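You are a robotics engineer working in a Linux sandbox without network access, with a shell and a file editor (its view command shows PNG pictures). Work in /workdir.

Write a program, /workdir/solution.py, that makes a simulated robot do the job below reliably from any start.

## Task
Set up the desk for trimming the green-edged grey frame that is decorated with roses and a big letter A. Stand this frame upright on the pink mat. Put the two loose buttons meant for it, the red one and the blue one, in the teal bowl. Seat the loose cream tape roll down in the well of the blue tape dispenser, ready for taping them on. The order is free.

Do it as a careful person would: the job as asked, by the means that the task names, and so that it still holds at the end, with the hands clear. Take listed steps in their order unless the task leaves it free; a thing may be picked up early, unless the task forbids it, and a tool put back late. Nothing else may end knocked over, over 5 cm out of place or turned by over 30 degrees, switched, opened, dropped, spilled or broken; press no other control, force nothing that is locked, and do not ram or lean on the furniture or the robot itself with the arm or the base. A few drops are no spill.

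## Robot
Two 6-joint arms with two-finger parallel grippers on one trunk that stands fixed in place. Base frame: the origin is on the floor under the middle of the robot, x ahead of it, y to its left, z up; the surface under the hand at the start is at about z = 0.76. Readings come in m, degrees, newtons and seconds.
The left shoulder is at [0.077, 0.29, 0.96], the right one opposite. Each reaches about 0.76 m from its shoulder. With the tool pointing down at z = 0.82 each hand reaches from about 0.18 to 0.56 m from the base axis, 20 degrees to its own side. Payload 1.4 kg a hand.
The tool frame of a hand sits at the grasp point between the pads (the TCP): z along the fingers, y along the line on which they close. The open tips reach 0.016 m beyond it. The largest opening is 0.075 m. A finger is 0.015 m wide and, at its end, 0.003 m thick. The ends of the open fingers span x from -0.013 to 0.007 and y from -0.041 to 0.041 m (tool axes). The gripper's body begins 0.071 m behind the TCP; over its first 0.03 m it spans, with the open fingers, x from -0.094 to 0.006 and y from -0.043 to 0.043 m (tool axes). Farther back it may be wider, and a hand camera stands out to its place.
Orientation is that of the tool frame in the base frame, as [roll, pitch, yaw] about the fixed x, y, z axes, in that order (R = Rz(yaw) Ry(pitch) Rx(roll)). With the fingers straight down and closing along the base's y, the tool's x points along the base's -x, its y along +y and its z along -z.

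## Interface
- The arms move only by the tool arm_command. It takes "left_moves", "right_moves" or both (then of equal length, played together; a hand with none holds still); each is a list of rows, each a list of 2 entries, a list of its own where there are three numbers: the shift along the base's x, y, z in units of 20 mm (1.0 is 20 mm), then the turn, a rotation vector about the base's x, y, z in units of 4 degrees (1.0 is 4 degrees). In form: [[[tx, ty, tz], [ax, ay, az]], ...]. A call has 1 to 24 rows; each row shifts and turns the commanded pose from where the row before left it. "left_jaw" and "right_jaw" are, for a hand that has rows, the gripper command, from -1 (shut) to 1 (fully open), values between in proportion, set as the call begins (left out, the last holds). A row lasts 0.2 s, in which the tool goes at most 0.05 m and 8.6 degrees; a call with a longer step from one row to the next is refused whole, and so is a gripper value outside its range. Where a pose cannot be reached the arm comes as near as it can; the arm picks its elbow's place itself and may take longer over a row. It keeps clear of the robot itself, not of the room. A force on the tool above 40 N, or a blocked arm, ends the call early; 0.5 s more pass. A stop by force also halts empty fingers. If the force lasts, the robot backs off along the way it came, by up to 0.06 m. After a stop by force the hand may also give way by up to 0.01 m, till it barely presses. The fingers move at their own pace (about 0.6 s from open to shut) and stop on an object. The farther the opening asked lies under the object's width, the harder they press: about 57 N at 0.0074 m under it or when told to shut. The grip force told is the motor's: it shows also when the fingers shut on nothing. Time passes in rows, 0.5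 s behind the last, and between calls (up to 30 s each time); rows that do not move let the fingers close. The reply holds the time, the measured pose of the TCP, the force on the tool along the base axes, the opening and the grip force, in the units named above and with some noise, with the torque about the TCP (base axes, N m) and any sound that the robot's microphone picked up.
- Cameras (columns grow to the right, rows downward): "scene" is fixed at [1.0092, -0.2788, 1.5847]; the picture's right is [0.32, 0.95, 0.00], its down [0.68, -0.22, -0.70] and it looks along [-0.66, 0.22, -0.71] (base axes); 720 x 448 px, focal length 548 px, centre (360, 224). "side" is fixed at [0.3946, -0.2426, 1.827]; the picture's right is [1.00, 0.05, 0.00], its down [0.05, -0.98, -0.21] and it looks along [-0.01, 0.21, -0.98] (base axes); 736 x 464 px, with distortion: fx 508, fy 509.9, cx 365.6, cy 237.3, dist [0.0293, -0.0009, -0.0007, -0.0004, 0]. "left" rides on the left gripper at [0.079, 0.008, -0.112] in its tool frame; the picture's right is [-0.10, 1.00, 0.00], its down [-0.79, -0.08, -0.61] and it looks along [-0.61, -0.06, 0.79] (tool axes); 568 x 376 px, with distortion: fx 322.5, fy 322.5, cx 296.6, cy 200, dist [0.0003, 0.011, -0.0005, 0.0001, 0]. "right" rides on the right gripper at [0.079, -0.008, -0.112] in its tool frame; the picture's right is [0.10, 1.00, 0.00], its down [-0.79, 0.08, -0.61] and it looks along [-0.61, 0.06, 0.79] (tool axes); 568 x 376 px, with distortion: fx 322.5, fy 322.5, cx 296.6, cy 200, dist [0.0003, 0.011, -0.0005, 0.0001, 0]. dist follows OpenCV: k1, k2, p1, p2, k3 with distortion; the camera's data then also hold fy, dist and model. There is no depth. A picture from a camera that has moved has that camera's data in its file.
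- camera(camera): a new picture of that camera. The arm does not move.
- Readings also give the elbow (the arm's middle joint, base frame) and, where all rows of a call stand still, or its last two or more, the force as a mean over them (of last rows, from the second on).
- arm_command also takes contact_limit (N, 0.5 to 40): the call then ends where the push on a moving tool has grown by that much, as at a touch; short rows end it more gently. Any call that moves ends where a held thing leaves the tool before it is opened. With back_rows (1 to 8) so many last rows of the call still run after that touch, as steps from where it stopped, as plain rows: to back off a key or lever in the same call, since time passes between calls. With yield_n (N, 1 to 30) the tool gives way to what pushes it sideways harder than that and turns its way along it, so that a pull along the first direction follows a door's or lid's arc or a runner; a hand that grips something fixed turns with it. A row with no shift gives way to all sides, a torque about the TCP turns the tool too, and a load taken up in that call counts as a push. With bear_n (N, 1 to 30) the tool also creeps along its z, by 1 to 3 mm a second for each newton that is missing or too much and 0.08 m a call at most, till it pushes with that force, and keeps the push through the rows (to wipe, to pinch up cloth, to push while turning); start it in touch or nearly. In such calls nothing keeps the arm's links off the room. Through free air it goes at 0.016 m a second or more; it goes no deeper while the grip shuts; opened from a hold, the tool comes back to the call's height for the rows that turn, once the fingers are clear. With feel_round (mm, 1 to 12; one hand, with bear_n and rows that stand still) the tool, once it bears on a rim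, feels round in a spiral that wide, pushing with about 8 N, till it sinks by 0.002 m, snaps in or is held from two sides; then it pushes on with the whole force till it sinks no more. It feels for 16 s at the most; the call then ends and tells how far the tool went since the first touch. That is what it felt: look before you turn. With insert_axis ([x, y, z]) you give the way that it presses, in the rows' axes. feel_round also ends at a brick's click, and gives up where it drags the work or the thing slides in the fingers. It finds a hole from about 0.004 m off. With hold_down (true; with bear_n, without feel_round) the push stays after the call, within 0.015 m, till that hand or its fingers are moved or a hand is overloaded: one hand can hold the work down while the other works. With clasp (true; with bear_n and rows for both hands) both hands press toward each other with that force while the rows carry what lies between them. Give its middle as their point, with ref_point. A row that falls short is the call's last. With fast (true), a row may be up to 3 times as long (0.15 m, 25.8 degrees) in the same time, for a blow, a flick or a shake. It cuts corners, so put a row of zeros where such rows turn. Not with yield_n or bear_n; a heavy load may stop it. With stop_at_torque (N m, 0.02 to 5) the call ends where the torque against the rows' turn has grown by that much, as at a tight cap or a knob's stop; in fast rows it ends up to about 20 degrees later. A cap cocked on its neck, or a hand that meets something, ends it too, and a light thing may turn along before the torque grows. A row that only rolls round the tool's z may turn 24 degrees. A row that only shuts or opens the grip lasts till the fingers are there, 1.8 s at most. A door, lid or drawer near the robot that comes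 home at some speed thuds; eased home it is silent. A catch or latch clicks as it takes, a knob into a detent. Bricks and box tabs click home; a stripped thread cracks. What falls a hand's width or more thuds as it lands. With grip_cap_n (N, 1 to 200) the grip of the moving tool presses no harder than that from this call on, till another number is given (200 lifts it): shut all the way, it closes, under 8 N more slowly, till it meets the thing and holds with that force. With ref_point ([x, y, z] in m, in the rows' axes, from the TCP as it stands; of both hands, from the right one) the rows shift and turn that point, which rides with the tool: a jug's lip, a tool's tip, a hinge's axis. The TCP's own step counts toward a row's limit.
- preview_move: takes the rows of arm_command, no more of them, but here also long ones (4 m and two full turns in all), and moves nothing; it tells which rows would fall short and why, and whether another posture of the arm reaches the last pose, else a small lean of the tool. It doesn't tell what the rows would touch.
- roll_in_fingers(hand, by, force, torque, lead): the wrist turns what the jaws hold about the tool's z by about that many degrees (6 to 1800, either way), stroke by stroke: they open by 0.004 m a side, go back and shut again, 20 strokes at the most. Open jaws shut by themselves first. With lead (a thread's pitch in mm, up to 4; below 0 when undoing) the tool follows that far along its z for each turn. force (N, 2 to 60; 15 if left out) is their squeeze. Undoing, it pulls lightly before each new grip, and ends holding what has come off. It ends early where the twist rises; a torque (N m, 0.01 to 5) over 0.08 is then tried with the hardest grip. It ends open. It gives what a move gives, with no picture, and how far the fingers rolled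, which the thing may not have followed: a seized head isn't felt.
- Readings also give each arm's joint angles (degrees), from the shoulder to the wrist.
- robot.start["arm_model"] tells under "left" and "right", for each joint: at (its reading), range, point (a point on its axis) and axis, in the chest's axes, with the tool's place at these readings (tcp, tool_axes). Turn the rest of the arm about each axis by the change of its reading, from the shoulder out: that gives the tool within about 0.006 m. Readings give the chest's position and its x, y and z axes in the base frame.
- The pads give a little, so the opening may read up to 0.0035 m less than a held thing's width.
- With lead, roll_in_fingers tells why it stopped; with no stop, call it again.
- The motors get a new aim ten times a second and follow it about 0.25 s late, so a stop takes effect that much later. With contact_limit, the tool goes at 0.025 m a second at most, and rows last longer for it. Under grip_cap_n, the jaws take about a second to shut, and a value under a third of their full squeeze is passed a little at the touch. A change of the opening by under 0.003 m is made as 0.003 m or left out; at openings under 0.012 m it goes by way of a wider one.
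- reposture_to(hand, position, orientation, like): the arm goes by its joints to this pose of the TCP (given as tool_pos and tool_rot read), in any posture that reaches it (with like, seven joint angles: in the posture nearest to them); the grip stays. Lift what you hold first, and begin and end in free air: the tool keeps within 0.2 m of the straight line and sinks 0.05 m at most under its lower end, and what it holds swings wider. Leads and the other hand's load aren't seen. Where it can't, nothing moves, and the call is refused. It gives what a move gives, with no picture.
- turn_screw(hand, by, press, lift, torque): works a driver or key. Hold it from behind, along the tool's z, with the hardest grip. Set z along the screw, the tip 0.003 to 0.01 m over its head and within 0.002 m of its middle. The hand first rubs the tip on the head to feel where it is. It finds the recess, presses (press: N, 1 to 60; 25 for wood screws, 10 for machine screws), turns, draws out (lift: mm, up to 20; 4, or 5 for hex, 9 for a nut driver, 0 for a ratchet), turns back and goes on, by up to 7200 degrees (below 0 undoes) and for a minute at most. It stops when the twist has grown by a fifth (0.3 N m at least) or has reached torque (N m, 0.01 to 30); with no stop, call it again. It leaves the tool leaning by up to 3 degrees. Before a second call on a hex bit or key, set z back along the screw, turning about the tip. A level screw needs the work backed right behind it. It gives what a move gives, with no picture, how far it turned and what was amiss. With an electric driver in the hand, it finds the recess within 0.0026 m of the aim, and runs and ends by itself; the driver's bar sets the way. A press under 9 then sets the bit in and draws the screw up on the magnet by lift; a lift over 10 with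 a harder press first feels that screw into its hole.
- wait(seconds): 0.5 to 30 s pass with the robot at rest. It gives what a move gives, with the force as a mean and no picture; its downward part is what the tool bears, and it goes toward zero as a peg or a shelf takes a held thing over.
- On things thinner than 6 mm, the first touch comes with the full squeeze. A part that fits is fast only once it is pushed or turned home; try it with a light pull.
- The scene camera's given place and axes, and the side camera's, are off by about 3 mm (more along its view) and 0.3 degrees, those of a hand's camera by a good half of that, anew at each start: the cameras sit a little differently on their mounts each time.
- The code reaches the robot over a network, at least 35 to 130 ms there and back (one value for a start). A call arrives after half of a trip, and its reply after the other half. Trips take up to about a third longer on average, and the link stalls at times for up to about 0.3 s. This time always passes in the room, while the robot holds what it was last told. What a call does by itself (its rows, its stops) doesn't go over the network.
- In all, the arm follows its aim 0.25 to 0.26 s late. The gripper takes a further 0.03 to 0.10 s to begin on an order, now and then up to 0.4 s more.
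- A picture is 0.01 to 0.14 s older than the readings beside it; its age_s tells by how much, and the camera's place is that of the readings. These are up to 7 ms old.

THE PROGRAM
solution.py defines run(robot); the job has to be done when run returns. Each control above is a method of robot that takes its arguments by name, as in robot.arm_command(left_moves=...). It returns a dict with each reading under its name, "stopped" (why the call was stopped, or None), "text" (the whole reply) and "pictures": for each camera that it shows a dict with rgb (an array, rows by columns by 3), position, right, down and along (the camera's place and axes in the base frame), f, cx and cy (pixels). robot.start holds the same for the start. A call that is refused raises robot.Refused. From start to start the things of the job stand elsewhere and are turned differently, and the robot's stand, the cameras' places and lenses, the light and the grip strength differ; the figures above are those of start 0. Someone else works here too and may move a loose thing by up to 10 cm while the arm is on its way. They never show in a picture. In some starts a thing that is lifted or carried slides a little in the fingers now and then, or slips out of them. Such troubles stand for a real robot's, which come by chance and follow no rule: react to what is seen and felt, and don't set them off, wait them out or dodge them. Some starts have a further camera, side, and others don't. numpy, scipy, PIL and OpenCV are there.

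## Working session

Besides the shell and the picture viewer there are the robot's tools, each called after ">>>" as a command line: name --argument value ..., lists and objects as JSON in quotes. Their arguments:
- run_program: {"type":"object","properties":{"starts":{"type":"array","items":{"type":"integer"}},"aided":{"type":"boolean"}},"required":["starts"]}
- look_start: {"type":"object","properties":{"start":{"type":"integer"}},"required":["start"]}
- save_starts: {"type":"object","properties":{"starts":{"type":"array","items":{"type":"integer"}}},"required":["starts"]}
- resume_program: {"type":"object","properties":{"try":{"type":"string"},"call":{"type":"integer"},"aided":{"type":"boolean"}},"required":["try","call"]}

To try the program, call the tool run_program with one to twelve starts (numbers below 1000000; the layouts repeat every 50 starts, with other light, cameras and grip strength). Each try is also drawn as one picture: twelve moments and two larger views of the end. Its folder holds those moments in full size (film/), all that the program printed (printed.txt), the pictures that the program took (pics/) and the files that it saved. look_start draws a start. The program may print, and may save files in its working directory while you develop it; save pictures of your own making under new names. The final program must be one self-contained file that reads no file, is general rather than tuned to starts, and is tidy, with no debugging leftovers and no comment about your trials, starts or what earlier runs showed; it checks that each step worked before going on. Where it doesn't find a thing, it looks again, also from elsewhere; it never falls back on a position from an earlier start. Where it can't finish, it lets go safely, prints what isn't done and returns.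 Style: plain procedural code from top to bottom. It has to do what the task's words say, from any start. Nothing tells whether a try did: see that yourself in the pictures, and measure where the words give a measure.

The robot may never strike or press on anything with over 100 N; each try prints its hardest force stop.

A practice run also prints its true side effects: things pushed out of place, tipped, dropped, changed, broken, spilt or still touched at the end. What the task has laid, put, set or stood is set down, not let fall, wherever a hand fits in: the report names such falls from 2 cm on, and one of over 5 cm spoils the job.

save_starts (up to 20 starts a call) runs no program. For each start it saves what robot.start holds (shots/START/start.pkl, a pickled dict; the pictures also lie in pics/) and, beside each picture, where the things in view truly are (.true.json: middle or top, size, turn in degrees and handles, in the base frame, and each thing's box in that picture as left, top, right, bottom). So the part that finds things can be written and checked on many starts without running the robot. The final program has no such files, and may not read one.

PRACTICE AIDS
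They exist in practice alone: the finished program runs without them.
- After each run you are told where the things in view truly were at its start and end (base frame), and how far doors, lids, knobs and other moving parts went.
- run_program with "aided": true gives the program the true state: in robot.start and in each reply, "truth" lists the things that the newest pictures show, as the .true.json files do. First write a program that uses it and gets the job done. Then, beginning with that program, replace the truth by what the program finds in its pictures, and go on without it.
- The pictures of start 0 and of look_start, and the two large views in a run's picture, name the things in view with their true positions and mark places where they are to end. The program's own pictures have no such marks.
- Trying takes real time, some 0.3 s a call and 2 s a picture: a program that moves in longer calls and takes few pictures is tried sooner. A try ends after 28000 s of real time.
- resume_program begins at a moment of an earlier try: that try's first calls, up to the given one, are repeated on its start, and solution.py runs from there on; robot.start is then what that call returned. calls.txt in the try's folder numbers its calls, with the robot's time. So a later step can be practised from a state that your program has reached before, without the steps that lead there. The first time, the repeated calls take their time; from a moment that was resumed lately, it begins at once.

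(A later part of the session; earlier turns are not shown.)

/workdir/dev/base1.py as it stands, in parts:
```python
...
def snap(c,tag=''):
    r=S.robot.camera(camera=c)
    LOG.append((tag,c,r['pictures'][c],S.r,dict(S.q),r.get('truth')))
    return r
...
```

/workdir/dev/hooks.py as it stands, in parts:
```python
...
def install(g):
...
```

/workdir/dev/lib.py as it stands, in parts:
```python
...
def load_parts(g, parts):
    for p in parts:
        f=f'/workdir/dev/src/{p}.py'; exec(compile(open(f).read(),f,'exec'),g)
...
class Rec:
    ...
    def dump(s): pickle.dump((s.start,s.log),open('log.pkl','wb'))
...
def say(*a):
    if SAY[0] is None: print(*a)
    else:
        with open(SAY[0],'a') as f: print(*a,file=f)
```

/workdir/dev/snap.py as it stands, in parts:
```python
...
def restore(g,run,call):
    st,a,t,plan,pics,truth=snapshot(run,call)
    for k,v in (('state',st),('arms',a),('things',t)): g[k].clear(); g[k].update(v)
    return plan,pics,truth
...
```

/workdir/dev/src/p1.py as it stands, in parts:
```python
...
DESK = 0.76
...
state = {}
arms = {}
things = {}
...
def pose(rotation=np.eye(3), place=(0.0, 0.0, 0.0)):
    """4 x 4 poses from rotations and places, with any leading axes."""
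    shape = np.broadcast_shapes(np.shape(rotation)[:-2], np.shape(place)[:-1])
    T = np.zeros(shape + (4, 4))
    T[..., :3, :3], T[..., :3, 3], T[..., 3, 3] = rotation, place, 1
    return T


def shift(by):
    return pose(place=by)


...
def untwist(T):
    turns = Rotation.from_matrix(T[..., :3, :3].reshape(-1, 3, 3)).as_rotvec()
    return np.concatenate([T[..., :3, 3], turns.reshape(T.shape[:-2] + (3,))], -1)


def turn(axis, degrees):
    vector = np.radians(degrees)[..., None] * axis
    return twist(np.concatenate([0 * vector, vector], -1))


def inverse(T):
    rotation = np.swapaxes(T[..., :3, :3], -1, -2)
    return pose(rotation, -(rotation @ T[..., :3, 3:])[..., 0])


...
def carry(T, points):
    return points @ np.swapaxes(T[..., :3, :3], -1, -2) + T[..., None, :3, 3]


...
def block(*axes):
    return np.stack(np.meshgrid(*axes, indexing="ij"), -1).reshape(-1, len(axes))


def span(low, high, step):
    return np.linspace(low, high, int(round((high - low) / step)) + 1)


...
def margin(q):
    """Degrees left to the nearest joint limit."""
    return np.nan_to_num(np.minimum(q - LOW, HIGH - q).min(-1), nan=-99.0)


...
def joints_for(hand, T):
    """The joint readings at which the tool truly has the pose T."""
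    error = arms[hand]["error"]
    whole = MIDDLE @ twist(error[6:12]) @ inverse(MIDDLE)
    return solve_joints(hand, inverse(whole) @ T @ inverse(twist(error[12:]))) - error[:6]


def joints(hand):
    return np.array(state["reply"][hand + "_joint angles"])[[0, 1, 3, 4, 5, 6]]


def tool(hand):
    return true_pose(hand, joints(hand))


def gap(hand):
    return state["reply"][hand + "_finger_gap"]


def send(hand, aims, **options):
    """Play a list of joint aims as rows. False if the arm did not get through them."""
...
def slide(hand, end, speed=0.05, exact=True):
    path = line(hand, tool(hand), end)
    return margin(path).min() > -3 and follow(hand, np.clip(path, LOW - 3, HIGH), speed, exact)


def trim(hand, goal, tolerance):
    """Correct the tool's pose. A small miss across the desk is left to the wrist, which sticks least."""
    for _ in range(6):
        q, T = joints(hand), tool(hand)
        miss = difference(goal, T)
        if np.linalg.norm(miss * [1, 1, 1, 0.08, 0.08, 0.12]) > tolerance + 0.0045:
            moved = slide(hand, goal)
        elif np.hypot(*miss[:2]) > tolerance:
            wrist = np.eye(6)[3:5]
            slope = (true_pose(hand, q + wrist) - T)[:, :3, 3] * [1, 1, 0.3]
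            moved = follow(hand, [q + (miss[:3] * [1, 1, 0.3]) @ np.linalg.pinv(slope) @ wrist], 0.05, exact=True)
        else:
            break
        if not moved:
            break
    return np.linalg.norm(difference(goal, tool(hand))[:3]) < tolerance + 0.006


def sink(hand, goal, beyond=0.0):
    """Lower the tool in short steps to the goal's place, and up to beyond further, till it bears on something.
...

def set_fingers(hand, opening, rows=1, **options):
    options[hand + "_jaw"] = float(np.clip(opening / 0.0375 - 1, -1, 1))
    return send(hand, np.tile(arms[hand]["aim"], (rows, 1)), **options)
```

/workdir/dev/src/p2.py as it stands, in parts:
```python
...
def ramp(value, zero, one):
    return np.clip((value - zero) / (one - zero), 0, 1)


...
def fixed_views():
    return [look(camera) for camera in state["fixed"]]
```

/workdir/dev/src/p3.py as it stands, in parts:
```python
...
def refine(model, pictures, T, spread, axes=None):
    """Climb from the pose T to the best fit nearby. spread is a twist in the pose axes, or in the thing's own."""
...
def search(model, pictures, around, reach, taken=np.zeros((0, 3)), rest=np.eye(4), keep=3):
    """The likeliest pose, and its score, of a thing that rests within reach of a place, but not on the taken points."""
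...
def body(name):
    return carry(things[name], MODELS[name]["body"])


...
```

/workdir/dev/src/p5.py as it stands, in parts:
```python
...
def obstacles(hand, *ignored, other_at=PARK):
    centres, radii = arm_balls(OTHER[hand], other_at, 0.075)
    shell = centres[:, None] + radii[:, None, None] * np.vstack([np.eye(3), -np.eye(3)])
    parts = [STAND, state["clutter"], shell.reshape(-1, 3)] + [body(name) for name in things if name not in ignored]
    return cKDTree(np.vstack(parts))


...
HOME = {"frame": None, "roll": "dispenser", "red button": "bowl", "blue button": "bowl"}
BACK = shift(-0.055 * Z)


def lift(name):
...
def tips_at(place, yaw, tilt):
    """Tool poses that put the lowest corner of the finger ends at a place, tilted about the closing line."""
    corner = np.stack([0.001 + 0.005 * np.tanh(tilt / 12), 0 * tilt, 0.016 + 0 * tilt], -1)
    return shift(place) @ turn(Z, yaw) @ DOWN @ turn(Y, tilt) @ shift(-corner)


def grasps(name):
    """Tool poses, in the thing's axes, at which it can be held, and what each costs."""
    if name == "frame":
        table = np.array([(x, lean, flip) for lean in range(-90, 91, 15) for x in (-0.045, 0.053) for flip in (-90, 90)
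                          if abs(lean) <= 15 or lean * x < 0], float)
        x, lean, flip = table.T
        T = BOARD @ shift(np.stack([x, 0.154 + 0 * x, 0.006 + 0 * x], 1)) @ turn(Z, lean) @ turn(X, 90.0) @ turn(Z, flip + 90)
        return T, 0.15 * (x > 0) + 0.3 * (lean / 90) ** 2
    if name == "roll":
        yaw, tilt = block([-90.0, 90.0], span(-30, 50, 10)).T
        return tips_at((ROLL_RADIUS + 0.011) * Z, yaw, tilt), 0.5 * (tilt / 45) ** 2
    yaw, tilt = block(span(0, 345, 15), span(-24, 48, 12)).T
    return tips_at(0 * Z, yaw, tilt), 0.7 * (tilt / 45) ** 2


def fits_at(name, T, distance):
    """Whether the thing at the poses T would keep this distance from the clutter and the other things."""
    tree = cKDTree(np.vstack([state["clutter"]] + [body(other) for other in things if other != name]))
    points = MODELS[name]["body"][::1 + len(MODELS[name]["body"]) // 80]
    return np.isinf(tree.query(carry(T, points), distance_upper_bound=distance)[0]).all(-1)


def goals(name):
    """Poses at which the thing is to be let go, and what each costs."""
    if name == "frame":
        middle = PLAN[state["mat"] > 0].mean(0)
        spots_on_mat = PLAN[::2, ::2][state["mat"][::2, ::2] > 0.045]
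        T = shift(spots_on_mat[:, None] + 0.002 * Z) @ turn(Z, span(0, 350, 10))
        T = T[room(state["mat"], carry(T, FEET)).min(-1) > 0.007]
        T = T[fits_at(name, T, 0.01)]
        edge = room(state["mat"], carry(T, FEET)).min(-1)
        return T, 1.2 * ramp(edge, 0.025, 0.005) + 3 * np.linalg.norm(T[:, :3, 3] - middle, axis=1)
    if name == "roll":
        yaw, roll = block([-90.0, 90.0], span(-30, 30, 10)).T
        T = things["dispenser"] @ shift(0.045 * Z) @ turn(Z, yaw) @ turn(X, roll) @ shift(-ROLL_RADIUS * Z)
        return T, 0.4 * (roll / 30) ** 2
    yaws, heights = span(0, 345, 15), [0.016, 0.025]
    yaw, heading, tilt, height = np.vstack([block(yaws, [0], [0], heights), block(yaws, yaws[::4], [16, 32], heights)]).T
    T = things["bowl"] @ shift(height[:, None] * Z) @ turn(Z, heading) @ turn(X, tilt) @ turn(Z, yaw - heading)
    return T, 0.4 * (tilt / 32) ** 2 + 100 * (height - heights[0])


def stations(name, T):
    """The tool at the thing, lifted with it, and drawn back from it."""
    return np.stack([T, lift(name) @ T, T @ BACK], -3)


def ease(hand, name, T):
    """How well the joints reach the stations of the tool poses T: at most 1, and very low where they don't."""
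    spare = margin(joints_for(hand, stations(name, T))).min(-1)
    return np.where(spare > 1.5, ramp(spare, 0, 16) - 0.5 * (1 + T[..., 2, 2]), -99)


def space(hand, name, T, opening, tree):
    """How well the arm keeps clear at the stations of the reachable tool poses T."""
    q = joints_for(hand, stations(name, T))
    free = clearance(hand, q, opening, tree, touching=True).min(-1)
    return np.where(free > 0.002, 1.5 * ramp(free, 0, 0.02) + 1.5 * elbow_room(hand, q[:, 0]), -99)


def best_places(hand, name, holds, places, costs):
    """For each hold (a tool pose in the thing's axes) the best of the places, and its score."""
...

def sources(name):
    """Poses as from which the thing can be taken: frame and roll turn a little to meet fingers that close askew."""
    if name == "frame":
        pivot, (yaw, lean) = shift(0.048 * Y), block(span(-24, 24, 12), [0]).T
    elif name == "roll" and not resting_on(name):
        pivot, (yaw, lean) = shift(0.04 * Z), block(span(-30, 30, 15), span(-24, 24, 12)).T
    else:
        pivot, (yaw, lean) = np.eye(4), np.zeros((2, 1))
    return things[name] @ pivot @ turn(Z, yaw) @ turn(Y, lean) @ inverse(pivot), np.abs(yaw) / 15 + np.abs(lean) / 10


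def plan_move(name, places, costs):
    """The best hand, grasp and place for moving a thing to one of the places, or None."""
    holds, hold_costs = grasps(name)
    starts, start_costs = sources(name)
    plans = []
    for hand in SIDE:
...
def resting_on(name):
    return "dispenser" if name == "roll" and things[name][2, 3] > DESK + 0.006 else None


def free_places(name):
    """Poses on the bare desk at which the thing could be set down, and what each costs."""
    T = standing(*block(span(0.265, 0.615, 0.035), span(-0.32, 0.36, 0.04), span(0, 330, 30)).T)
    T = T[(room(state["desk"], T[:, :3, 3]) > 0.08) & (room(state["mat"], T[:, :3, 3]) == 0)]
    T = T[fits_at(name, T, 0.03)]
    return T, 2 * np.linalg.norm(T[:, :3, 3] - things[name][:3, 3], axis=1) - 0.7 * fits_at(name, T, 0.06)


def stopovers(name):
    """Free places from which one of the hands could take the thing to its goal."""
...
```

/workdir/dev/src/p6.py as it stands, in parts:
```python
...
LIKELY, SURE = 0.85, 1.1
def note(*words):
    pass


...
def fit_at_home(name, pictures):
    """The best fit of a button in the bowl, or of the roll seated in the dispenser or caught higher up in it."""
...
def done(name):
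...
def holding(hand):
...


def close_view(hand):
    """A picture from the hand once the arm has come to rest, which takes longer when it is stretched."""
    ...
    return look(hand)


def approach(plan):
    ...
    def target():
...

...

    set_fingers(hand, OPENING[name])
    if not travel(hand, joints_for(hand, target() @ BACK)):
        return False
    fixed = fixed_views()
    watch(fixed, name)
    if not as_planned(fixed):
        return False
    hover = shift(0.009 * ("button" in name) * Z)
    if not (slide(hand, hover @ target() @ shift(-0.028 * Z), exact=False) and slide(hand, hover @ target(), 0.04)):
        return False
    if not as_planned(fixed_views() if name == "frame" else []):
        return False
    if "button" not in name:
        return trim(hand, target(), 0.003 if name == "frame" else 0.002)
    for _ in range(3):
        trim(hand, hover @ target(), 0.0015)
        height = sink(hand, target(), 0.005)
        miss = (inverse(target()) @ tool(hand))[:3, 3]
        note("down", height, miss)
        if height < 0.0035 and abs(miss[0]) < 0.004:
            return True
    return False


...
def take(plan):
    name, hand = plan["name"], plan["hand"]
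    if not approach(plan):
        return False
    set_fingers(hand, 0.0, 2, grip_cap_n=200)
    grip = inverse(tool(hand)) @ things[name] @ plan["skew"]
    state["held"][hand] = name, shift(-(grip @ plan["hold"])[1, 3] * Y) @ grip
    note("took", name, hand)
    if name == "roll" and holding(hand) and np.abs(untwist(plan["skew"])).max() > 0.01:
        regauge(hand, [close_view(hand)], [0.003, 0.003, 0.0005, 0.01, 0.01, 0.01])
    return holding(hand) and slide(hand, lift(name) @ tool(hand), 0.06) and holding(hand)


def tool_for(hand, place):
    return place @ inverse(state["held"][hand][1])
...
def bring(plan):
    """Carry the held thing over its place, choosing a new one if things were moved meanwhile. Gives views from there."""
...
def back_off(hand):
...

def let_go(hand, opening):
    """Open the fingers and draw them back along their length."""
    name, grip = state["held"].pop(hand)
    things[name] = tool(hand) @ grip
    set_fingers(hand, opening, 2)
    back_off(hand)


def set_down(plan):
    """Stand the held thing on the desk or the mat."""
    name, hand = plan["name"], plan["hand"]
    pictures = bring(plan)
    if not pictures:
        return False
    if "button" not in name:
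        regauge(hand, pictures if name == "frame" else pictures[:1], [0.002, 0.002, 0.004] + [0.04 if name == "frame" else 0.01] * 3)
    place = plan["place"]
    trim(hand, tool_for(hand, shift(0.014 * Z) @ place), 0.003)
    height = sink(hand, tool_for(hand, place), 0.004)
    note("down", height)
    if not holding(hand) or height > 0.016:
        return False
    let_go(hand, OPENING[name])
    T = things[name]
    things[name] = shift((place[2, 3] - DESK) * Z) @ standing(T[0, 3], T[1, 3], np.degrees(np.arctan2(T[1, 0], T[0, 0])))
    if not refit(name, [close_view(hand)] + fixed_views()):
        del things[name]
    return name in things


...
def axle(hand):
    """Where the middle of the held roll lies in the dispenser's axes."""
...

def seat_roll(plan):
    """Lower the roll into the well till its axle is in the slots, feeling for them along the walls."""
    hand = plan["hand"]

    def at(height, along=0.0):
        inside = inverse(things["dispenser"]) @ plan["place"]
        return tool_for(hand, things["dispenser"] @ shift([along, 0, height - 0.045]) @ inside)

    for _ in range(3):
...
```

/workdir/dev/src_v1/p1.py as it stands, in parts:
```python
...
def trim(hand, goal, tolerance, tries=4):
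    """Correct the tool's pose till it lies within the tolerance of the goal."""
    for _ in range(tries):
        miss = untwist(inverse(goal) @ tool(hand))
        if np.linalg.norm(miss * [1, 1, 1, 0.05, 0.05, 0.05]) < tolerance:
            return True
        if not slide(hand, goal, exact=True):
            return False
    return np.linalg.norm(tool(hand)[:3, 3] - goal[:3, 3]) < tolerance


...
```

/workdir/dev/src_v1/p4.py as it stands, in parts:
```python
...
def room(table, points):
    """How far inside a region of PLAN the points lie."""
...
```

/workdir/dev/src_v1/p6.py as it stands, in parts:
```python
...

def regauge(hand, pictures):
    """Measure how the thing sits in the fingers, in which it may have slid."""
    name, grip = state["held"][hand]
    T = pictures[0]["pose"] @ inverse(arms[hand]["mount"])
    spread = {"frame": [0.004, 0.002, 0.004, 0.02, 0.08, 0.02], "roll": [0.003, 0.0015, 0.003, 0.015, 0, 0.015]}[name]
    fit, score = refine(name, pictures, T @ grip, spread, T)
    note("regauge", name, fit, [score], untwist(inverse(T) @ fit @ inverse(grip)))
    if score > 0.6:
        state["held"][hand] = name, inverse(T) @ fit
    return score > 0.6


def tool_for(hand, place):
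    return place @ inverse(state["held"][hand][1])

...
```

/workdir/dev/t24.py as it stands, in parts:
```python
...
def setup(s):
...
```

View /workdir/tmp/s.png

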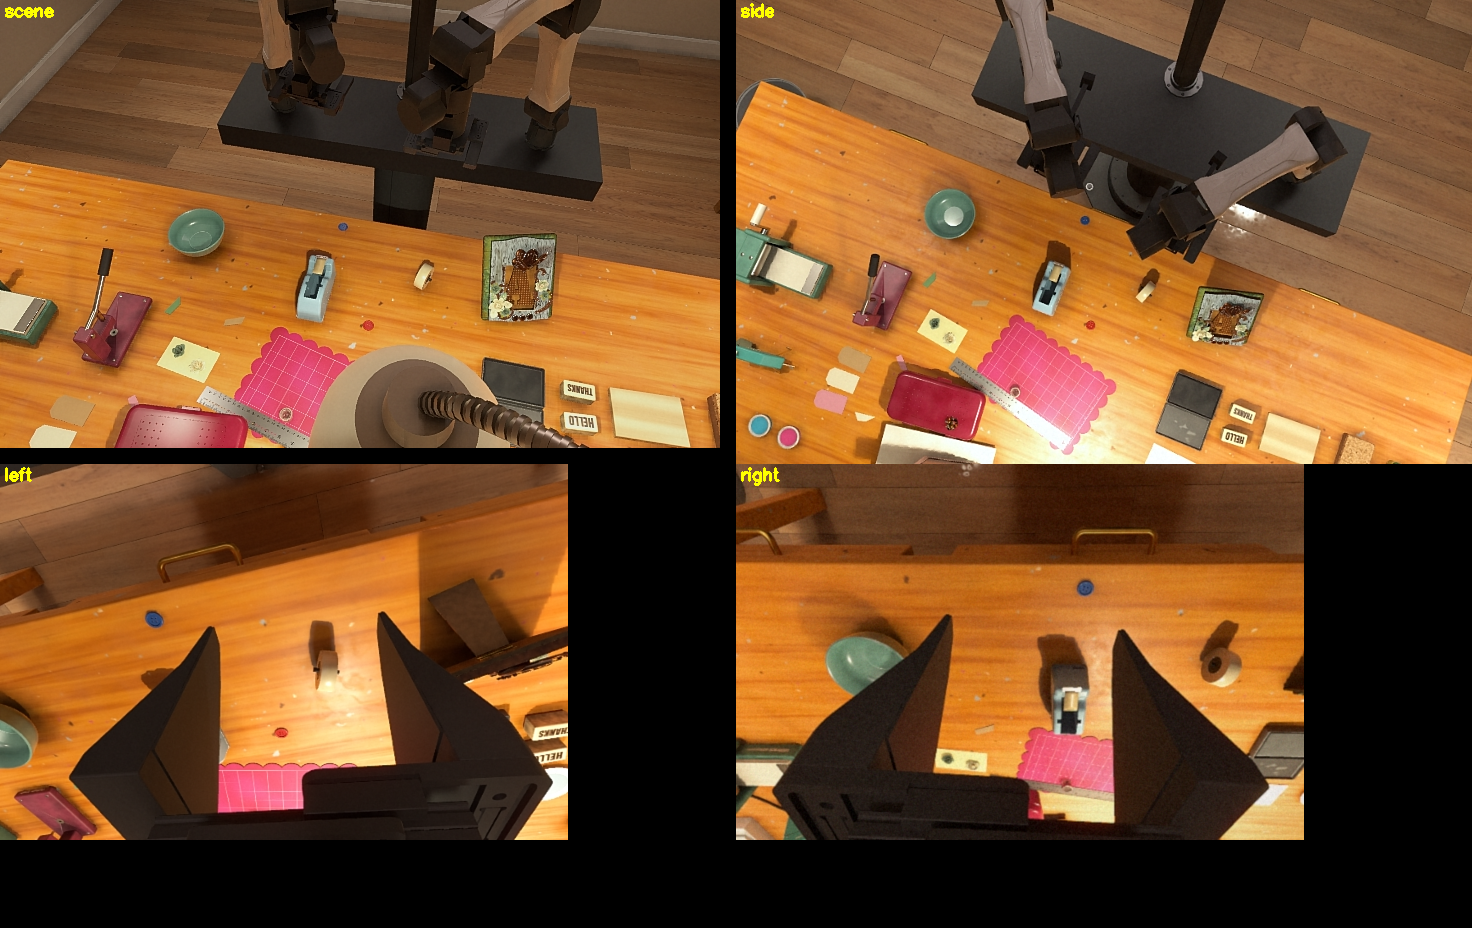

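```bash
cd /workdir/dev; cp -r src src_v2; python3 - <<'E'
import re
def sub(f,a,b):
    s=open(f).read(); assert s.count(a)==1,(f,a,s.count(a)); open(f,'w').write(s.replace(a,b))
def swap(f,name,new):
    s=open(f).read(); m=re.search(r'^def '+name+r'\(.*?(?=^\n\n|\Z)',s,re.S|re.M); open(f,'w').write(s[:m.start()]+new.lstrip('\n')+s[m.end():])
f='src/p1.py'
sub(f,'def trim(hand, goal, tolerance):','def trim(hand, goal, tolerance, tries=5):')
sub(f,'''    for _ in range(6):
        q, T = joints''','''    for _ in range(tries):
        q, T = joints''')
sub(f,"(miss[:3] * [1, 1, 0.3]) @ np.linalg.pinv(slope) @ wrist]","0.75 * (miss[:3] * [1, 1, 0.3]) @ np.linalg.pinv(slope) @ wrist]")
sub(f,'def set_fingers(','''def rub(hand, swing, drift=np.zeros(3)):
    """Move the tool twice to and fro by the vector swing, while it drifts by the vector drift."""
    phase = span(0, 1, 1 / 16)[1:, None]
    path = joints_for(hand, shift(np.sin(4 * np.pi * phase) * (1.2 - 0.6 * phase) * swing + phase * drift) @ tool(hand))
    arms[hand]["drag"] = arms[hand]["drag"] / 2
    return margin(path).min() > -3 and send(hand, arms[hand]["aim"] + path[np.r_[:16, -1]] - joints(hand))


def set_fingers(''')
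sub(f,'''    arms[hand]["drag"] = arms[hand]["drag"] / 2\n''','')
f='src/p5.py'
sub(f,'(ROLL_RADIUS + 0.011) * Z','(ROLL_RADIUS + 0.013) * Z')
swap(f,'fits_at','''
def berth(name, T):
    """How far, up to 0.06 m, the thing at the poses T would keep from the clutter and the other things."""
    tree = cKDTree(np.vstack([state["clutter"]] + [body(other) for other in things if other != name]))
    points = MODELS[name]["body"]
    points = points[(points[:, 2] < 0.03) | (np.arange(len(points)) % 7 == 0)]
    return tree.query(carry(T, points), distance_upper_bound=0.06)[0].min(-1).clip(max=0.06)
''')
sub(f,'''        T = T[fits_at(name, T, 0.01)]
        edge = room(state["mat"], carry(T, FEET)).min(-1)
        return T, 1.2 * ramp(edge, 0.025, 0.005) + 3 * np.linalg.norm(T[:, :3, 3] - middle, axis=1)
    if name == "roll":
        yaw, roll = block([-90.0, 90.0], span(-30, 30, 10)).T
        T = things["dispenser"] @ shift(0.045 * Z) @ turn(Z, yaw) @ turn(X, roll) @ shift(-ROLL_RADIUS * Z)
        return T, 0.4 * (roll / 30) ** 2
''','''        edge, free = room(state["mat"], carry(T, FEET)).min(-1), berth(name, T)
        costs = 1.2 * ramp(edge, 0.025, 0.005) + 1.2 * ramp(free, 0.025, 0.01) + 2 * np.linalg.norm(T[:, :3, 3] - middle, axis=1)
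        return T[free > 0.012], costs[free > 0.012]
    if name == "roll":
        return things["dispenser"] @ shift((RELEASE - ROLL_RADIUS) * Z) @ turn(Z, np.array([-90.0, 90.0])), np.zeros(2)
''')
sub(f,'BACK = shift(-0.055 * Z)\n','BACK = shift(-0.055 * Z)\nRELEASE = 0.047\n')
swap(f,'sources','''
def sources(name):
    """Poses as from which the thing can be taken, and what each costs.

    Frame and roll turn a little to meet fingers that close askew, and the roll is the same all round its axle.
    """
    if name == "frame":
        pivot, (yaw, lean, spin) = shift(0.048 * Y), block(span(-24, 24, 12), [0], [0]).T
    elif name == "roll" and not resting_on(name):
        pivot, (yaw, lean, spin) = shift(0.04 * Z), block(span(-30, 30, 15), span(-24, 24, 12), span(-45, 45, 15)).T
    else:
        pivot, (yaw, lean, spin) = np.eye(4), np.zeros((3, 1))
    spun = shift(ROLL_RADIUS * Z) @ turn(X, spin) @ shift(-ROLL_RADIUS * Z)
    T = things[name] @ pivot @ turn(Z, yaw) @ turn(Y, lean) @ inverse(pivot) @ spun
    return T, np.abs(yaw) / 15 + np.abs(lean) / 10 + 0.4 * (spin / 45) ** 2
''')
sub(f,'''    T = T[fits_at(name, T, 0.03)]
    return T, 2 * np.linalg.norm(T[:, :3, 3] - things[name][:3, 3], axis=1) - 0.7 * fits_at(name, T, 0.06)''','''    free = berth(name, T)
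    costs = 2 * np.linalg.norm(T[:, :3, 3] - things[name][:3, 3], axis=1) - 0.7 * ramp(free, 0.03, 0.06)
    return T[free > 0.03], costs[free > 0.03]''')
f='src/p6.py'
sub(f,'''hover = shift(0.009 * ("button" in name) * Z)''','''hover = shift(0.009 * (name != "frame") * Z)''')
sub(f,'''    if "button" not in name:
        return trim(hand, target(), 0.003 if name == "frame" else 0.002)
    for _ in range(3):
        trim(hand, hover @ target(), 0.0015)
        height = sink(hand, target(), 0.005)
        miss = (inverse(target()) @ tool(hand))[:3, 3]
        note("down", height, miss)
        if height < 0.0035 and abs(miss[0]) < 0.004:
            return True
''','''    if name == "frame":
        return trim(hand, target(), 0.003)
    for _ in range(3):
        trim(hand, hover @ target(), 0.002 if name == "roll" else 0.0015)
        height = sink(hand, target(), 0.0 if name == "roll" else 0.005)
        miss = (inverse(target()) @ tool(hand))[:3, 3]
        note("down", height, miss)
        if height < 0.0035 and abs(miss[0]) < 0.004 and (name != "roll" or height > -0.004):
            return True
''')
swap(f,'regauge','''
def regauge(hand, pictures):
    """Measure how the frame or the roll sits in the fingers, where it may have slid."""
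    name, grip = state["held"][hand]
    T = pictures[0]["pose"] @ inverse(arms[hand]["mount"])
    sway = [0.04, 0.04, 0.04] if name == "frame" else [0.015, 0, 0.015]
    firm = refine(MODELS[name], pictures, T @ grip, np.r_[0.0007, 0.0015, 0.0007, sway], T)
    slid = refine(MODELS[name], pictures, T @ grip, np.r_[0.006, 0.0015, 0.006, sway * np.array([1, 3, 1])], T)
    fit, score = slid if slid[1] > firm[1] + 0.08 else firm
    note("regauge", name, fit, [firm[1], slid[1]], untwist(inverse(T) @ fit @ inverse(grip)))
    if score > 0.7:
        state["held"][hand] = name, inverse(T) @ fit
    return score > 0.7
''')
sub(f,'''    if name == "roll" and holding(hand) and np.abs(untwist(plan["skew"])).max() > 0.01:
        regauge(hand, [close_view(hand)], [0.003, 0.003, 0.0005, 0.01, 0.01, 0.01])
''','')
sub(f,'''regauge(hand, pictures if name == "frame" else pictures[:1], [0.002, 0.002, 0.004] + [0.04 if name == "frame" else 0.01] * 3)''','regauge(hand, pictures)')
swap(f,'let_go','''
def let_go(hand, opening):
    """Open the fingers and draw them back along their length. Where they are hemmed in, open them a little higher."""
    name, grip = state["held"].pop(hand)
    for _ in range(4):
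        things[name] = tool(hand) @ grip
        set_fingers(hand, opening, 2)
        if gap(hand) > opening - 0.005:
            break
        set_fingers(hand, 0.0, 2)
        slide(hand, shift(0.006 * Z) @ tool(hand))
    back_off(hand)
''')
swap(f,'seat_roll','''
def feel_in(plan, along):
    """Lower the roll into the well and its axle into the slots, rubbing it across the walls where it catches on them.

    The fingers' ends stay over the walls, and the roll is never pushed toward the tape that lies out to the cutter.
    """
    hand, forward, across = plan["hand"], *things["dispenser"][:3, :2].T

    def at(height):
        return tool_for(hand, shift(along * forward + (height - RELEASE) * Z) @ plan["place"])

    trim(hand, at(0.09), 0.0012)
    note("over", axle(hand))
    slide(hand, at(0.072), 0.04)
    if axle(hand)[2] > 0.076:
        rub(hand, 0.007 * across)
    note("entered", axle(hand))
    if axle(hand)[2] > 0.078:
        return False
    close_view(hand)
    trim(hand, at(axle(hand)[2]), 0.0015, 2)
    tips = carry(tool(hand), block([-0.005, 0.007], [0.0], [0.016]))[:, 2].min() - DESK - axle(hand)[2]
    depth = np.clip(WALL_TOP + 0.005 - tips, RELEASE, WALL_TOP - 0.004)
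    note("near", axle(hand), tips, depth)
    slide(hand, at(depth), 0.04)
    for drift in (0.0, 0.004, 0.004):
        note("down", axle(hand))
        if axle(hand)[2] > WALL_TOP - 0.002:
            rub(hand, 0.006 * across, drift * forward)
    return axle(hand)[2] < WALL_TOP - 0.0015


def seat_roll(plan):
    hand = plan["hand"]
    for along in (-0.001, -0.003, 0.001, -0.001):
        pictures = bring(plan)
        if not pictures:
            return False
        regauge(hand, pictures)
        if feel_in(plan, along) and holding(hand):
            let_go(hand, 0.036)
            things["roll"], score = fit_at_home("roll", [close_view(hand)] + fixed_views())
            note("seated", "roll", things["roll"], [score])
            if score < SURE:
                del things["roll"]
            return done("roll")
        note("blocked", axle(hand))
        slide(hand, shift((0.1 - axle(hand)[2]) * Z) @ tool(hand), exact=False)
    return False
''')
E
python3 t45.py 0 1 2 3 5 6 8 9 10 12 13 14; python3 t23.py $(seq 0 2 39) > ../tmp/a.txt & python3 t23.py $(seq 1 2 39) > ../tmp/b.txt; wait; sort -n ../tmp/a.txt ../tmp/b.txt
```

```text
 0 | l 6.6 t30,30 | l 6.3 t39,39 e11 k0 | r 7.1 t0,0 | r 6.6 t12,12 lever 113 1s
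 1 | r 7.2 t20,20 | r 5.2 t39,39 e8 k0 | r 7.0 t0,0 | r 6.5 t12,12 lever 47 1s
 2 | l 7.8 t20,20 | l 6.4 t41,41 e8 k0 | r 6.7 t24,8 | r 6.7 t0,nan lever 108 2s
 3 | r 7.7 t20,20 | l 6.5 t39,39 e8 k0 | l 4.8 t0,32 | r 6.7 t0,0 lever 71 2s
 4 | r 7.8 t20,20 | l 6.4 t41,41 e16 k0 | r 6.5 t24,8 | r 6.6 t12,11 lever 78 1s
 5 | r 7.7 t20,20 | l 5.2 t57,57 e11 k0 | r 7.1 t0,0 | r 6.6 t12,12 lever 215 1s
 6 | r 7.7 t20,20 | l 6.5 t41,41 e14 k0 | l 6.5 t0,32 | r 6.6 t12,12 lever 128 1s
 7 | r 7.7 t10,10 | r 5.5 t57,57 e9 k0 | r 6.9 t0,0 | r 6.5 t0,16 lever 53 1s
 8 | r 7.1 t30,30 | l 3.4 t67,67 e8 k0 | r 6.7 t0,16 | r 6.5 t0,16 lever 186 1s
 9 | r 7.6 t20,20 | r 4.6 t67,67 e8 k0 | r 5.5 t24,8 | r 6.7 t0,0 lever 82 1s
10 | r 7.8 t20,20 | r 5.9 t67,67 e8 k0 | r 6.8 t12,5 | r 6.6 t0,0 lever 73 1s
11 | r 4.6 t30,30 | l 6.2 t41,41 e8 k0 | r 6.3 t24,40 | r 4.9 t24,22 lever 156 1s
12 | r 7.4 t30,30 | r 5.3 t41,41 e8 k0 | r 5.7 t24,9 | r 6.5 t0,16 lever 53 1s
13 | l 7.8 t20,20 | l 5.5 t41,41 e11 k0 | r 7.0 t0,0 | r 6.5 t12,14 lever 72 1s
14 | r 7.9 t10,10 | l 5.6 t48,48 e8 k0 | r 6.6 t12,4 | r 6.7 t0,0 lever 132 1s
15 | r 8.0 t10,10 | l 4.9 t39,39 e11 k0 | r 7.1 t0,nan | r 6.6 t12,12 lever 190 2s
16 | r 6.4 t30,30 | r 6.3 t41,41 e11 k0 | r 6.7 t0,0 | r 6.3 t0,16 lever 36 1s
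17 | r 7.6 t30,30 | l 5.1 t48,48 e8 k0 | r 5.4 t24,24 | r 6.6 t0,16 lever 183 1s
18 | l 7.6 t30,30 | l 6.7 t41,41 e16 k0 | r 7.1 t0,0 | r 6.6 t12,12 lever 69 1s
19 | l 7.8 t20,20 | r 5.9 t48,48 e12 k0 | l 6.4 t24,24 | r 6.6 t12,12 lever 153 1s
20 | r 7.9 t10,10 | l 4.5 t39,39 e13 k0 | r 7.0 t0,0 | r 6.6 t12,12 lever 163 2s
21 | l 7.6 t30,30 | l 5.8 t57,57 e8 k0 | r 7.1 t0,0 | r 6.6 t0,16 lever 63 1s
22 | r 7.9 t10,10 | r 6.4 t48,48 e12 k0 | r 7.0 t12,4 | r 6.7 t0,0 lever 169 1s
23 | roll NONE  | l 6.2 t39,39 e11 k0 | r 5.1 t12,44 | r 4.0 t12,44 lever 176 1s
24 | r 7.8 t20,20 | l 5.7 t48,48 e12 k0 | r 7.1 t0,nan | r 6.6 t12,12 lever 196 1s
25 | r 7.1 t10,10 | r 6.7 t41,41 e11 k0 | r 7.0 t0,0 | r 6.6 t12,12 lever 140 2s
26 | r 8.0 t10,10 | l 6.4 t41,41 e8 k0 | r 6.4 t24,8 | r 6.5 t12,17 lever 43 1s
27 | l 7.8 t20,20 | r 6.4 t41,41 e8 k0 | r 7.1 t0,0 | r 6.6 t12,12 lever 155 2s
28 | r 8.0 t10,10 | l 5.4 t48,48 e8 k0 | r 6.9 t12,5 | r 6.7 t0,0 lever 49 1s
29 | l 7.6 t30,30 | l 6.3 t57,57 e9 k0 | r 7.1 t0,0 | r 6.5 t0,16 lever 75 1s
30 | r 7.8 t20,20 | r 4.1 t67,67 e11 k-24 | r 7.0 t12,12 | r 6.6 t12,12 lever 158 2s
31 | l 7.4 t30,30 | l 6.6 t39,39 e8 k0 | r 7.1 t0,0 | r 6.6 t0,16 lever 118 1s
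32 | r 8.0 t10,10 | r 6.0 t48,48 e16 k0 | r 6.9 t0,nan | r 6.5 t12,17 lever 106 1s
33 | r 6.6 t20,20 | r 6.4 t48,48 e8 k0 | r 7.1 t0,0 | r 6.6 t12,12 lever 77 1s
34 | r 7.8 t10,10 | l 6.1 t39,39 e12 k0 | r 7.1 t0,0 | r 6.6 t12,12 lever 113 1s
35 | r 8.0 t10,10 | l 6.8 t41,41 e11 k0 | r 7.1 t0,0 | r 6.6 t12,12 lever 91 1s
36 | l 8.0 t10,10 | l 6.0 t48,48 e8 k0 | l 6.7 t0,16 | r 6.7 t0,16 lever 103 1s
37 | r 7.1 t20,20 | r 6.5 t57,57 e12 k0 | r 6.9 t0,0 | r 6.2 t12,4 lever 24 1s
38 | r 6.5 t20,20 | r 5.6 t67,67 e8 k0 | r 7.0 t0,16 | r 6.6 t12,12 lever 138 1s
39 | r 7.8 t20,20 | l 5.5 t67,67 e9 k0 | r 6.8 t0,0 | r 6.5 t0,16 lever 61 1s/workdir/dev/t23.py:16: RuntimeWarning: invalid value encountered in arccos
  tl=[np.degrees(np.arccos(-(T@p['hold'])[2,2])) for T in (things[n],p['place'])]
/workdir/dev/t23.py:16: RuntimeWarning: invalid value encountered in arccos
  tl=[np.degrees(np.arccos(-(T@p['hold'])[2,2])) for T in (things[n],p['place'])]
```

View /workdir/tmp/s.png

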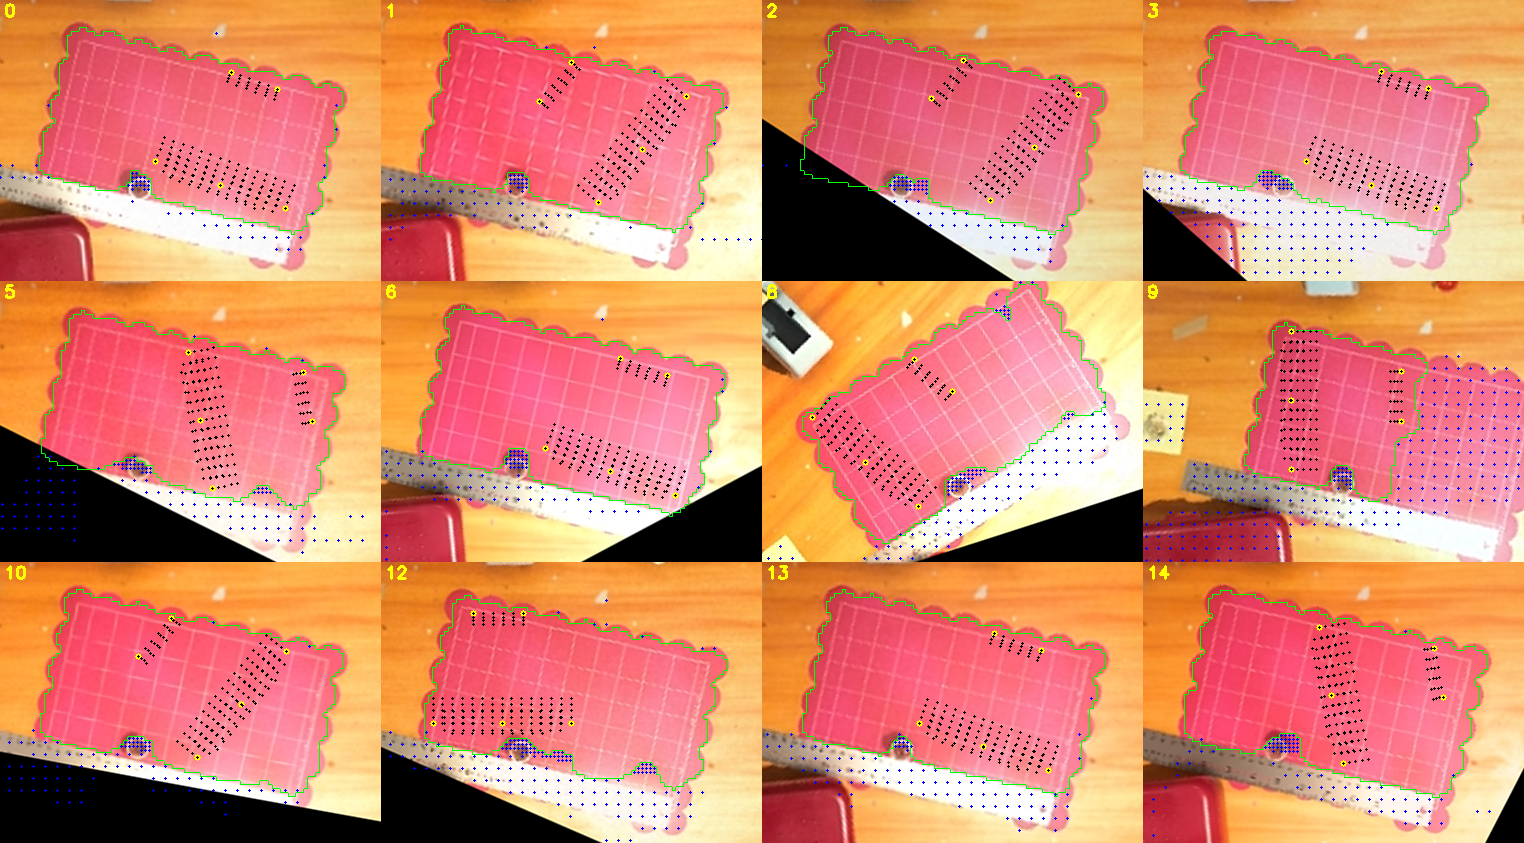

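```bash
cd /workdir/dev; cat > edit.py <<'E'
import re
def sub(f,a,b):
    f=f'/workdir/dev/src/{f}.py'; s=open(f).read(); assert s.count(a)==1,(f,a,s.count(a)); open(f,'w').write(s.replace(a,b))
def swap(f,name,new):
    f=f'/workdir/dev/src/{f}.py'; s=open(f).read(); m=re.search(r'^def '+name+r'\(.*?(?=^\n\n|\Z)',s,re.S|re.M); open(f,'w').write(s[:m.start()]+new.lstrip('\n')+s[m.end():])
E
python3 - <<'E'
from edit import *
sub('p5','''        costs = 1.2 * ramp(edge, 0.025, 0.005) + 1.2 * ramp(free, 0.025, 0.01) + 2 * np.linalg.norm(T[:, :3, 3] - middle, axis=1)
''','''        costs = 2 * (ramp(edge, 0.022, 0.005) ** 2 + ramp(free, 0.028, 0.01) ** 2 + np.linalg.norm(T[:, :3, 3] - middle, axis=1))
''')
from t24 import *
V=setup(23); print({k:(v[:2,3].round(3).tolist(),round(np.degrees(untwist(v)[5]))) for k,v in things.items()})
n='roll'; yaw,tilt=block([-90.,90.],span(-60,80,10)).T; H=tips_at((ROLL_RADIUS+.013)*Z,yaw,tilt); P,c=goals(n)
for h in SIDE:
    print(h); print('tilt',tilt.astype(int))
    print('dst',margin(joints_for(h,stations(n,P[:,None]@H))).min(-1).max(0).round().astype(int))
    T=sources(n)[0][:,None]@H; e=ease(h,n,T); print('src',margin(joints_for(h,stations(n,T))).min(-1).max(0).round().astype(int))
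    e[e>-50]+=space(h,n,T[e>-50],OPENING[n],obstacles(h,n)); print('srcspace',e.max(0).round(1))
    print(best_places(h,n,H,P,c)[1].round(1))
print(len(stopovers(n)[0]))
E
```

```text
{'frame': ([0.319, 0.122], 94), 'bowl': ([0.709, -0.238], 63), 'roll': ([0.513, 0.071], 84), 'dispenser': ([0.648, -0.002], 45), 'red button': ([0.508, -0.09], 0), 'blue button': ([0.558, -0.11], 0)}
left
tilt [-60 -50 -40 -30 -20 -10   0  10  20  30  40  50  60  70  80 -60 -50 -40 -30 -20 -10   0  10  20  30  40  50  60  70  80]
dst [-99 -99 -99 -99 -99 -99 -99 -99 -99 -99 -99 -99 -99 -99 -99 -99 -99 -99 -99 -99 -99 -99 -99 -99 -99 -99 -99 -99 -99 -99]
src [ 69  69  70  68  70  69  67  70  69  60  48  33   6 -99 -99 -18  -9  -5  -1   0   2   3   3   3   3   2   2   2   1   1]
srcspace [  4.    4.    4.    4.    4.    4.    4.    4.    4.    4.    4.    4.    3.3 -99.  -99.  -99.  -99.  -99.  -99.  -99.    3.    3.  -99.    3.    3.  -99.  -99.  -99.  -99.  -99. ]
[-99. -99. -99. -99. -99. -99. -99. -99. -99. -99. -99. -99. -99. -99. -99. -99. -99. -99. -99. -99. -99. -99. -99. -99. -99. -99. -99. -99. -99. -99.]
right
tilt [-60 -50 -40 -30 -20 -10   0  10  20  30  40  50  60  70  80 -60 -50 -40 -30 -20 -10   0  10  20  30  40  50  60  70  80]
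dst [ 47  27 -99 -99 -99 -99 -99 -99 -99 -42 -44 -46 -49 -53 -57  47  27 -99 -99 -99 -99 -99 -99 -99 -42 -44 -46 -49 -53 -57]
src [ 68  68  65  68  67  65  68  58  45  36  28  14 -99 -99 -99   9  15  19  22  25  28  31  30  28  31  29  27  30  28  27]
srcspace [  3.9   4.    3.9   4.    4.    3.9   4.    4.    3.9   4.    4.    3.8 -99.  -99.  -99.    3.5   3.9   4.    4.    3.9   4.    4.    3.9   4.    4.    3.9   4.    3.9   3.8   2.8]
[  3.8   3.8 -99.  -99.  -99.  -99.  -99.  -99.  -99.  -99.  -99.  -99.  -99.  -99.  -99.    3.8   3.8 -99.  -99.  -99.  -99.  -99.  -99.  -99.  -99.  -99.  -99.  -99.  -99.  -99. ]
0
```

```bash
cd /workdir/dev; python3 - <<'E'
from edit import *
sub('p5','''span(-30, 50, 10)).T
        return tips_at((ROLL_RADIUS + 0.013) * Z, yaw, tilt), 0.5 * (tilt / 45) ** 2''','''span(-60, 50, 10)).T
        return tips_at((ROLL_RADIUS + 0.013) * Z, yaw, tilt), 0.4 * (tilt / 45) ** 2 + 0.3 * (tilt / 45) ** 4''')
E
python3 t23.py 23 11 8 0 33 2>/dev/null
cat > exp1.py <<'E'
from lib import *
import hooks, snap
def go(robot,run,call,errors):
    g={}; load_parts(g,hooks.PARTS); hooks.install(g); R=Rec(robot)
    plan,_,truth=snap.restore(g,run,call); g['state'].update(robot=R); R.truth=truth
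    globals().update({k:v for k,v in g.items() if not k.startswith('__')})
    hand=plan['hand']; note0=g['note']
    def note(tag,*a):
        T={t['name']:t for t in R.truth}; ex=''
        if 'tape roll' in T and 'tape dispenser' in T and tag in ('over','entered','near','down','END'):
            D=T['tape dispenser']; ex=('true',(turn(Z,-D['yaw']-90.0)[:3,:3]@(np.array(T['tape roll']['centre'])-D['centre'])-[0.007,0,-0.028]),'strip',T.get('tape strip',{}).get('foot_top_z'),D['centre'][:2])
        note0(tag,*a,*ex)
    g['note']=note
    old=inverse(things['dispenser'])@plan['place']; yaw=90.0 if old[1,0]>0 else -90.0
    plan['place']=things['dispenser']@shift((RELEASE-ROLL_RADIUS)*Z)@turn(Z,yaw)@shift(ROLL_RADIUS*Z)@pose(turn(Z,-yaw)[:3,:3]@old[:3,:3])@shift(-ROLL_RADIUS*Z)
    try:
        for ex,ey in errors:
            say('TRIAL',ex,ey)
            pictures=bring(plan); regauge(hand,pictures); keep=things['dispenser'],plan['place']
            d=shift(things['dispenser'][:3,:3]@[ex/1e3,ey/1e3,0]); things['dispenser'],plan['place']=d@keep[0],d@keep[1]
            ok=feel_in(plan,-0.001); note('END',ok,axle(hand))
            things['dispenser'],plan['place']=keep
            slide(hand, shift((0.1 - axle(hand)[2]) * Z) @ tool(hand), exact=False)
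    finally: R.dump()
E
cat > ../solution.py <<'E'
import sys; sys.path.insert(0,'/workdir/dev')
import exp1
def run(robot): exp1.go(robot,'011_start3',41,[(0,0),(0,2),(0,-2),(2,0),(-2,0),(0,4),(3,-3),(-3,3),(-4,0),(0,0)])
E
head -50 ../runs/011_start3/calls.txt | tail -14
```

```text
23 | r 5.8 t50,50 | l 6.3 t39,39 e11 k0 | r 5.1 t12,44 | r 4.0 t12,44 lever 176 1s
11 | r 4.8 t40,40 | l 5.8 t41,41 e8 k0 | r 6.3 t24,40 | r 4.8 t0,32 lever 122 1s
 8 | r 7.3 t40,40 | l 3.0 t67,67 e8 k0 | r 6.7 t0,16 | r 6.5 t0,16 lever 186 1s
 0 | l 7.0 t40,40 | l 6.3 t39,39 e11 k0 | r 7.1 t0,0 | r 6.6 t12,12 lever 113 1s
33 | r 6.6 t20,20 | r 6.1 t48,48 e9 k0 | r 7.1 t0,0 | r 6.6 t12,12 lever 77 1s
37 93.7 s arm_command
38 94.5 s arm_command
39 94.5 s camera
40 94.8 s camera
41 94.9 s camera
42 97.0 s arm_command
43 98.3 s arm_command
44 99.7 s arm_command
45 101.1 s arm_command
46 102.4 s arm_command
47 104.0 s arm_command
48 105.8 s arm_command
49 107.1 s arm_command
50 107.9 s arm_command
```

>>> resume_program --try "011_start3" --call 41 --aided true

```text
start 3: the program crashed; ended at 271 s after 124 calls; force stops 0; side effects: tape strip tipped; tape strip was pushed out of place; tape roll is still touched; picture: runs/012_start3/film.png
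truly, at the start (base frame, m): decorated letter frame middle [0.412, 0.291, 0.829], turned 154.0 degrees; pink craft mat middle [0.708, 0.05, 0.761], turned -103.0 degrees; button middle [0.542, 0.126, 0.762], turned -169.0 degrees; bead bowl middle [0.413, -0.233, 0.783], turned 122.0 degrees; button middle [0.34, 0.041, 0.762], turned -178.0 degrees; tape roll middle [0.444, 0.123, 0.785], turned 152.0 degrees; tape dispenser well top [0.507, -0.01, 0.77], turned -90.0 degrees; frame strut middle [0.394, 0.247, 0.8], turned to 59.5 degrees (shut 0.0, open 60.0); tape strip middle [0.465, -0.01, 0.816], turned -90.0 degrees; tape dispenser middle [0.5, -0.01, 0.788], turned -90.0 degrees; chipboard scrap middle [0.59, -0.151, 0.761], turned -65.0 degrees; ink pad middle [0.64, 0.38, 0.768], turned -90.0 degrees; middle desk drawer middle [0.481, 0.05, 0.653], slid to 0.0 (shut 0.0, open 0.32); rubber stamp middle [0.6, 0.49, 0.774], turned -90.0 degrees
truly, at the end (base frame, m): decorated letter frame middle [0.412, 0.291, 0.829], turned 154.0 degrees; pink craft mat middle [0.708, 0.05, 0.761], turned -103.0 degrees; button middle [0.542, 0.126, 0.762], turned -169.0 degrees; bead bowl middle [0.413, -0.233, 0.783], turned 122.0 degrees; button middle [0.34, 0.041, 0.762], turned -178.0 degrees; tape roll middle [0.481, -0.01, 0.855], turned -89.0 degrees; tape dispenser well top [0.508, -0.01, 0.77], turned -90.0 degrees; tape strip middle [0.462, -0.01, 0.8], turned -89.0 degrees; tape dispenser middle [0.5, -0.01, 0.788], turned -90.0 degrees; chipboard scrap middle [0.59, -0.151, 0.761], turned -65.0 degrees; frame strut middle [0.394, 0.247, 0.8], turned to 59.5 degrees (shut 0.0, open 60.0); sequin pot lid middle [0.743, 0.001, 0.778], turned -90.0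 degrees; sequin pot middle [0.743, 0.001, 0.769], turned -90.0 degrees; self-adhesive rose middle [0.69, -0.185, 0.766], turned -53.0 degrees; waxed backing card middle [0.68, -0.208, 0.76], turned -98.0 degrees; chipboard scrap middle [0.582, -0.28, 0.761], turned -20.0 degrees
truly, parts that move: frame strut turns from 0 (shut) to 60 (open) degrees: 59.5 at the start, 59.5 to 59.5 on the way, 59.5 at the end; middle desk drawer slides from 0 (shut) to 320 (open) mm: 0 at the start, 0 to 0 on the way, 0 at the end; hole press lever turns from 0 (shut) to 30 (open) degrees: -0 at the start, -0 to -0 on the way, -0 at the end; hole press pin slides from 0 (shut) to 22 (open) mm: -0 at the start, -0 to -0 on the way, -0 at the end
Traceback (most recent call last):
  File "solution.py", line 3, in run
    def run(robot): exp1.go(robot,'011_start3',41,[(0,0),(0,2),(0,-2),(2,0),(-2,0),(0,4),(3,-3),(-3,3),(-4,0),(0,0)])
                    ~~~~~~~^^^^^^^^^^^^^^^^^^^^^^^^^^^^^^^^^^^^^^^^^^^^^^^^^^^^^^^^^^^^^^^^^^^^^^^^^^^^^^^^^^^^^^^^^^
  File "/workdir/dev/exp1.py", line 19, in go
    pictures=bring(plan); regauge(hand,pictures); keep=things['dispenser'],plan['place']
                          ~~~~~~~^^^^^^^^^^^^^^^
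  File "/workdir/dev/src/p6.py", line 182, in regauge
    T = pictures[0]["pose"] @ inverse(arms[hand]["mount"])
        ~~~~~~~~^^^
TypeError: 'NoneType' object is not subscriptable
```

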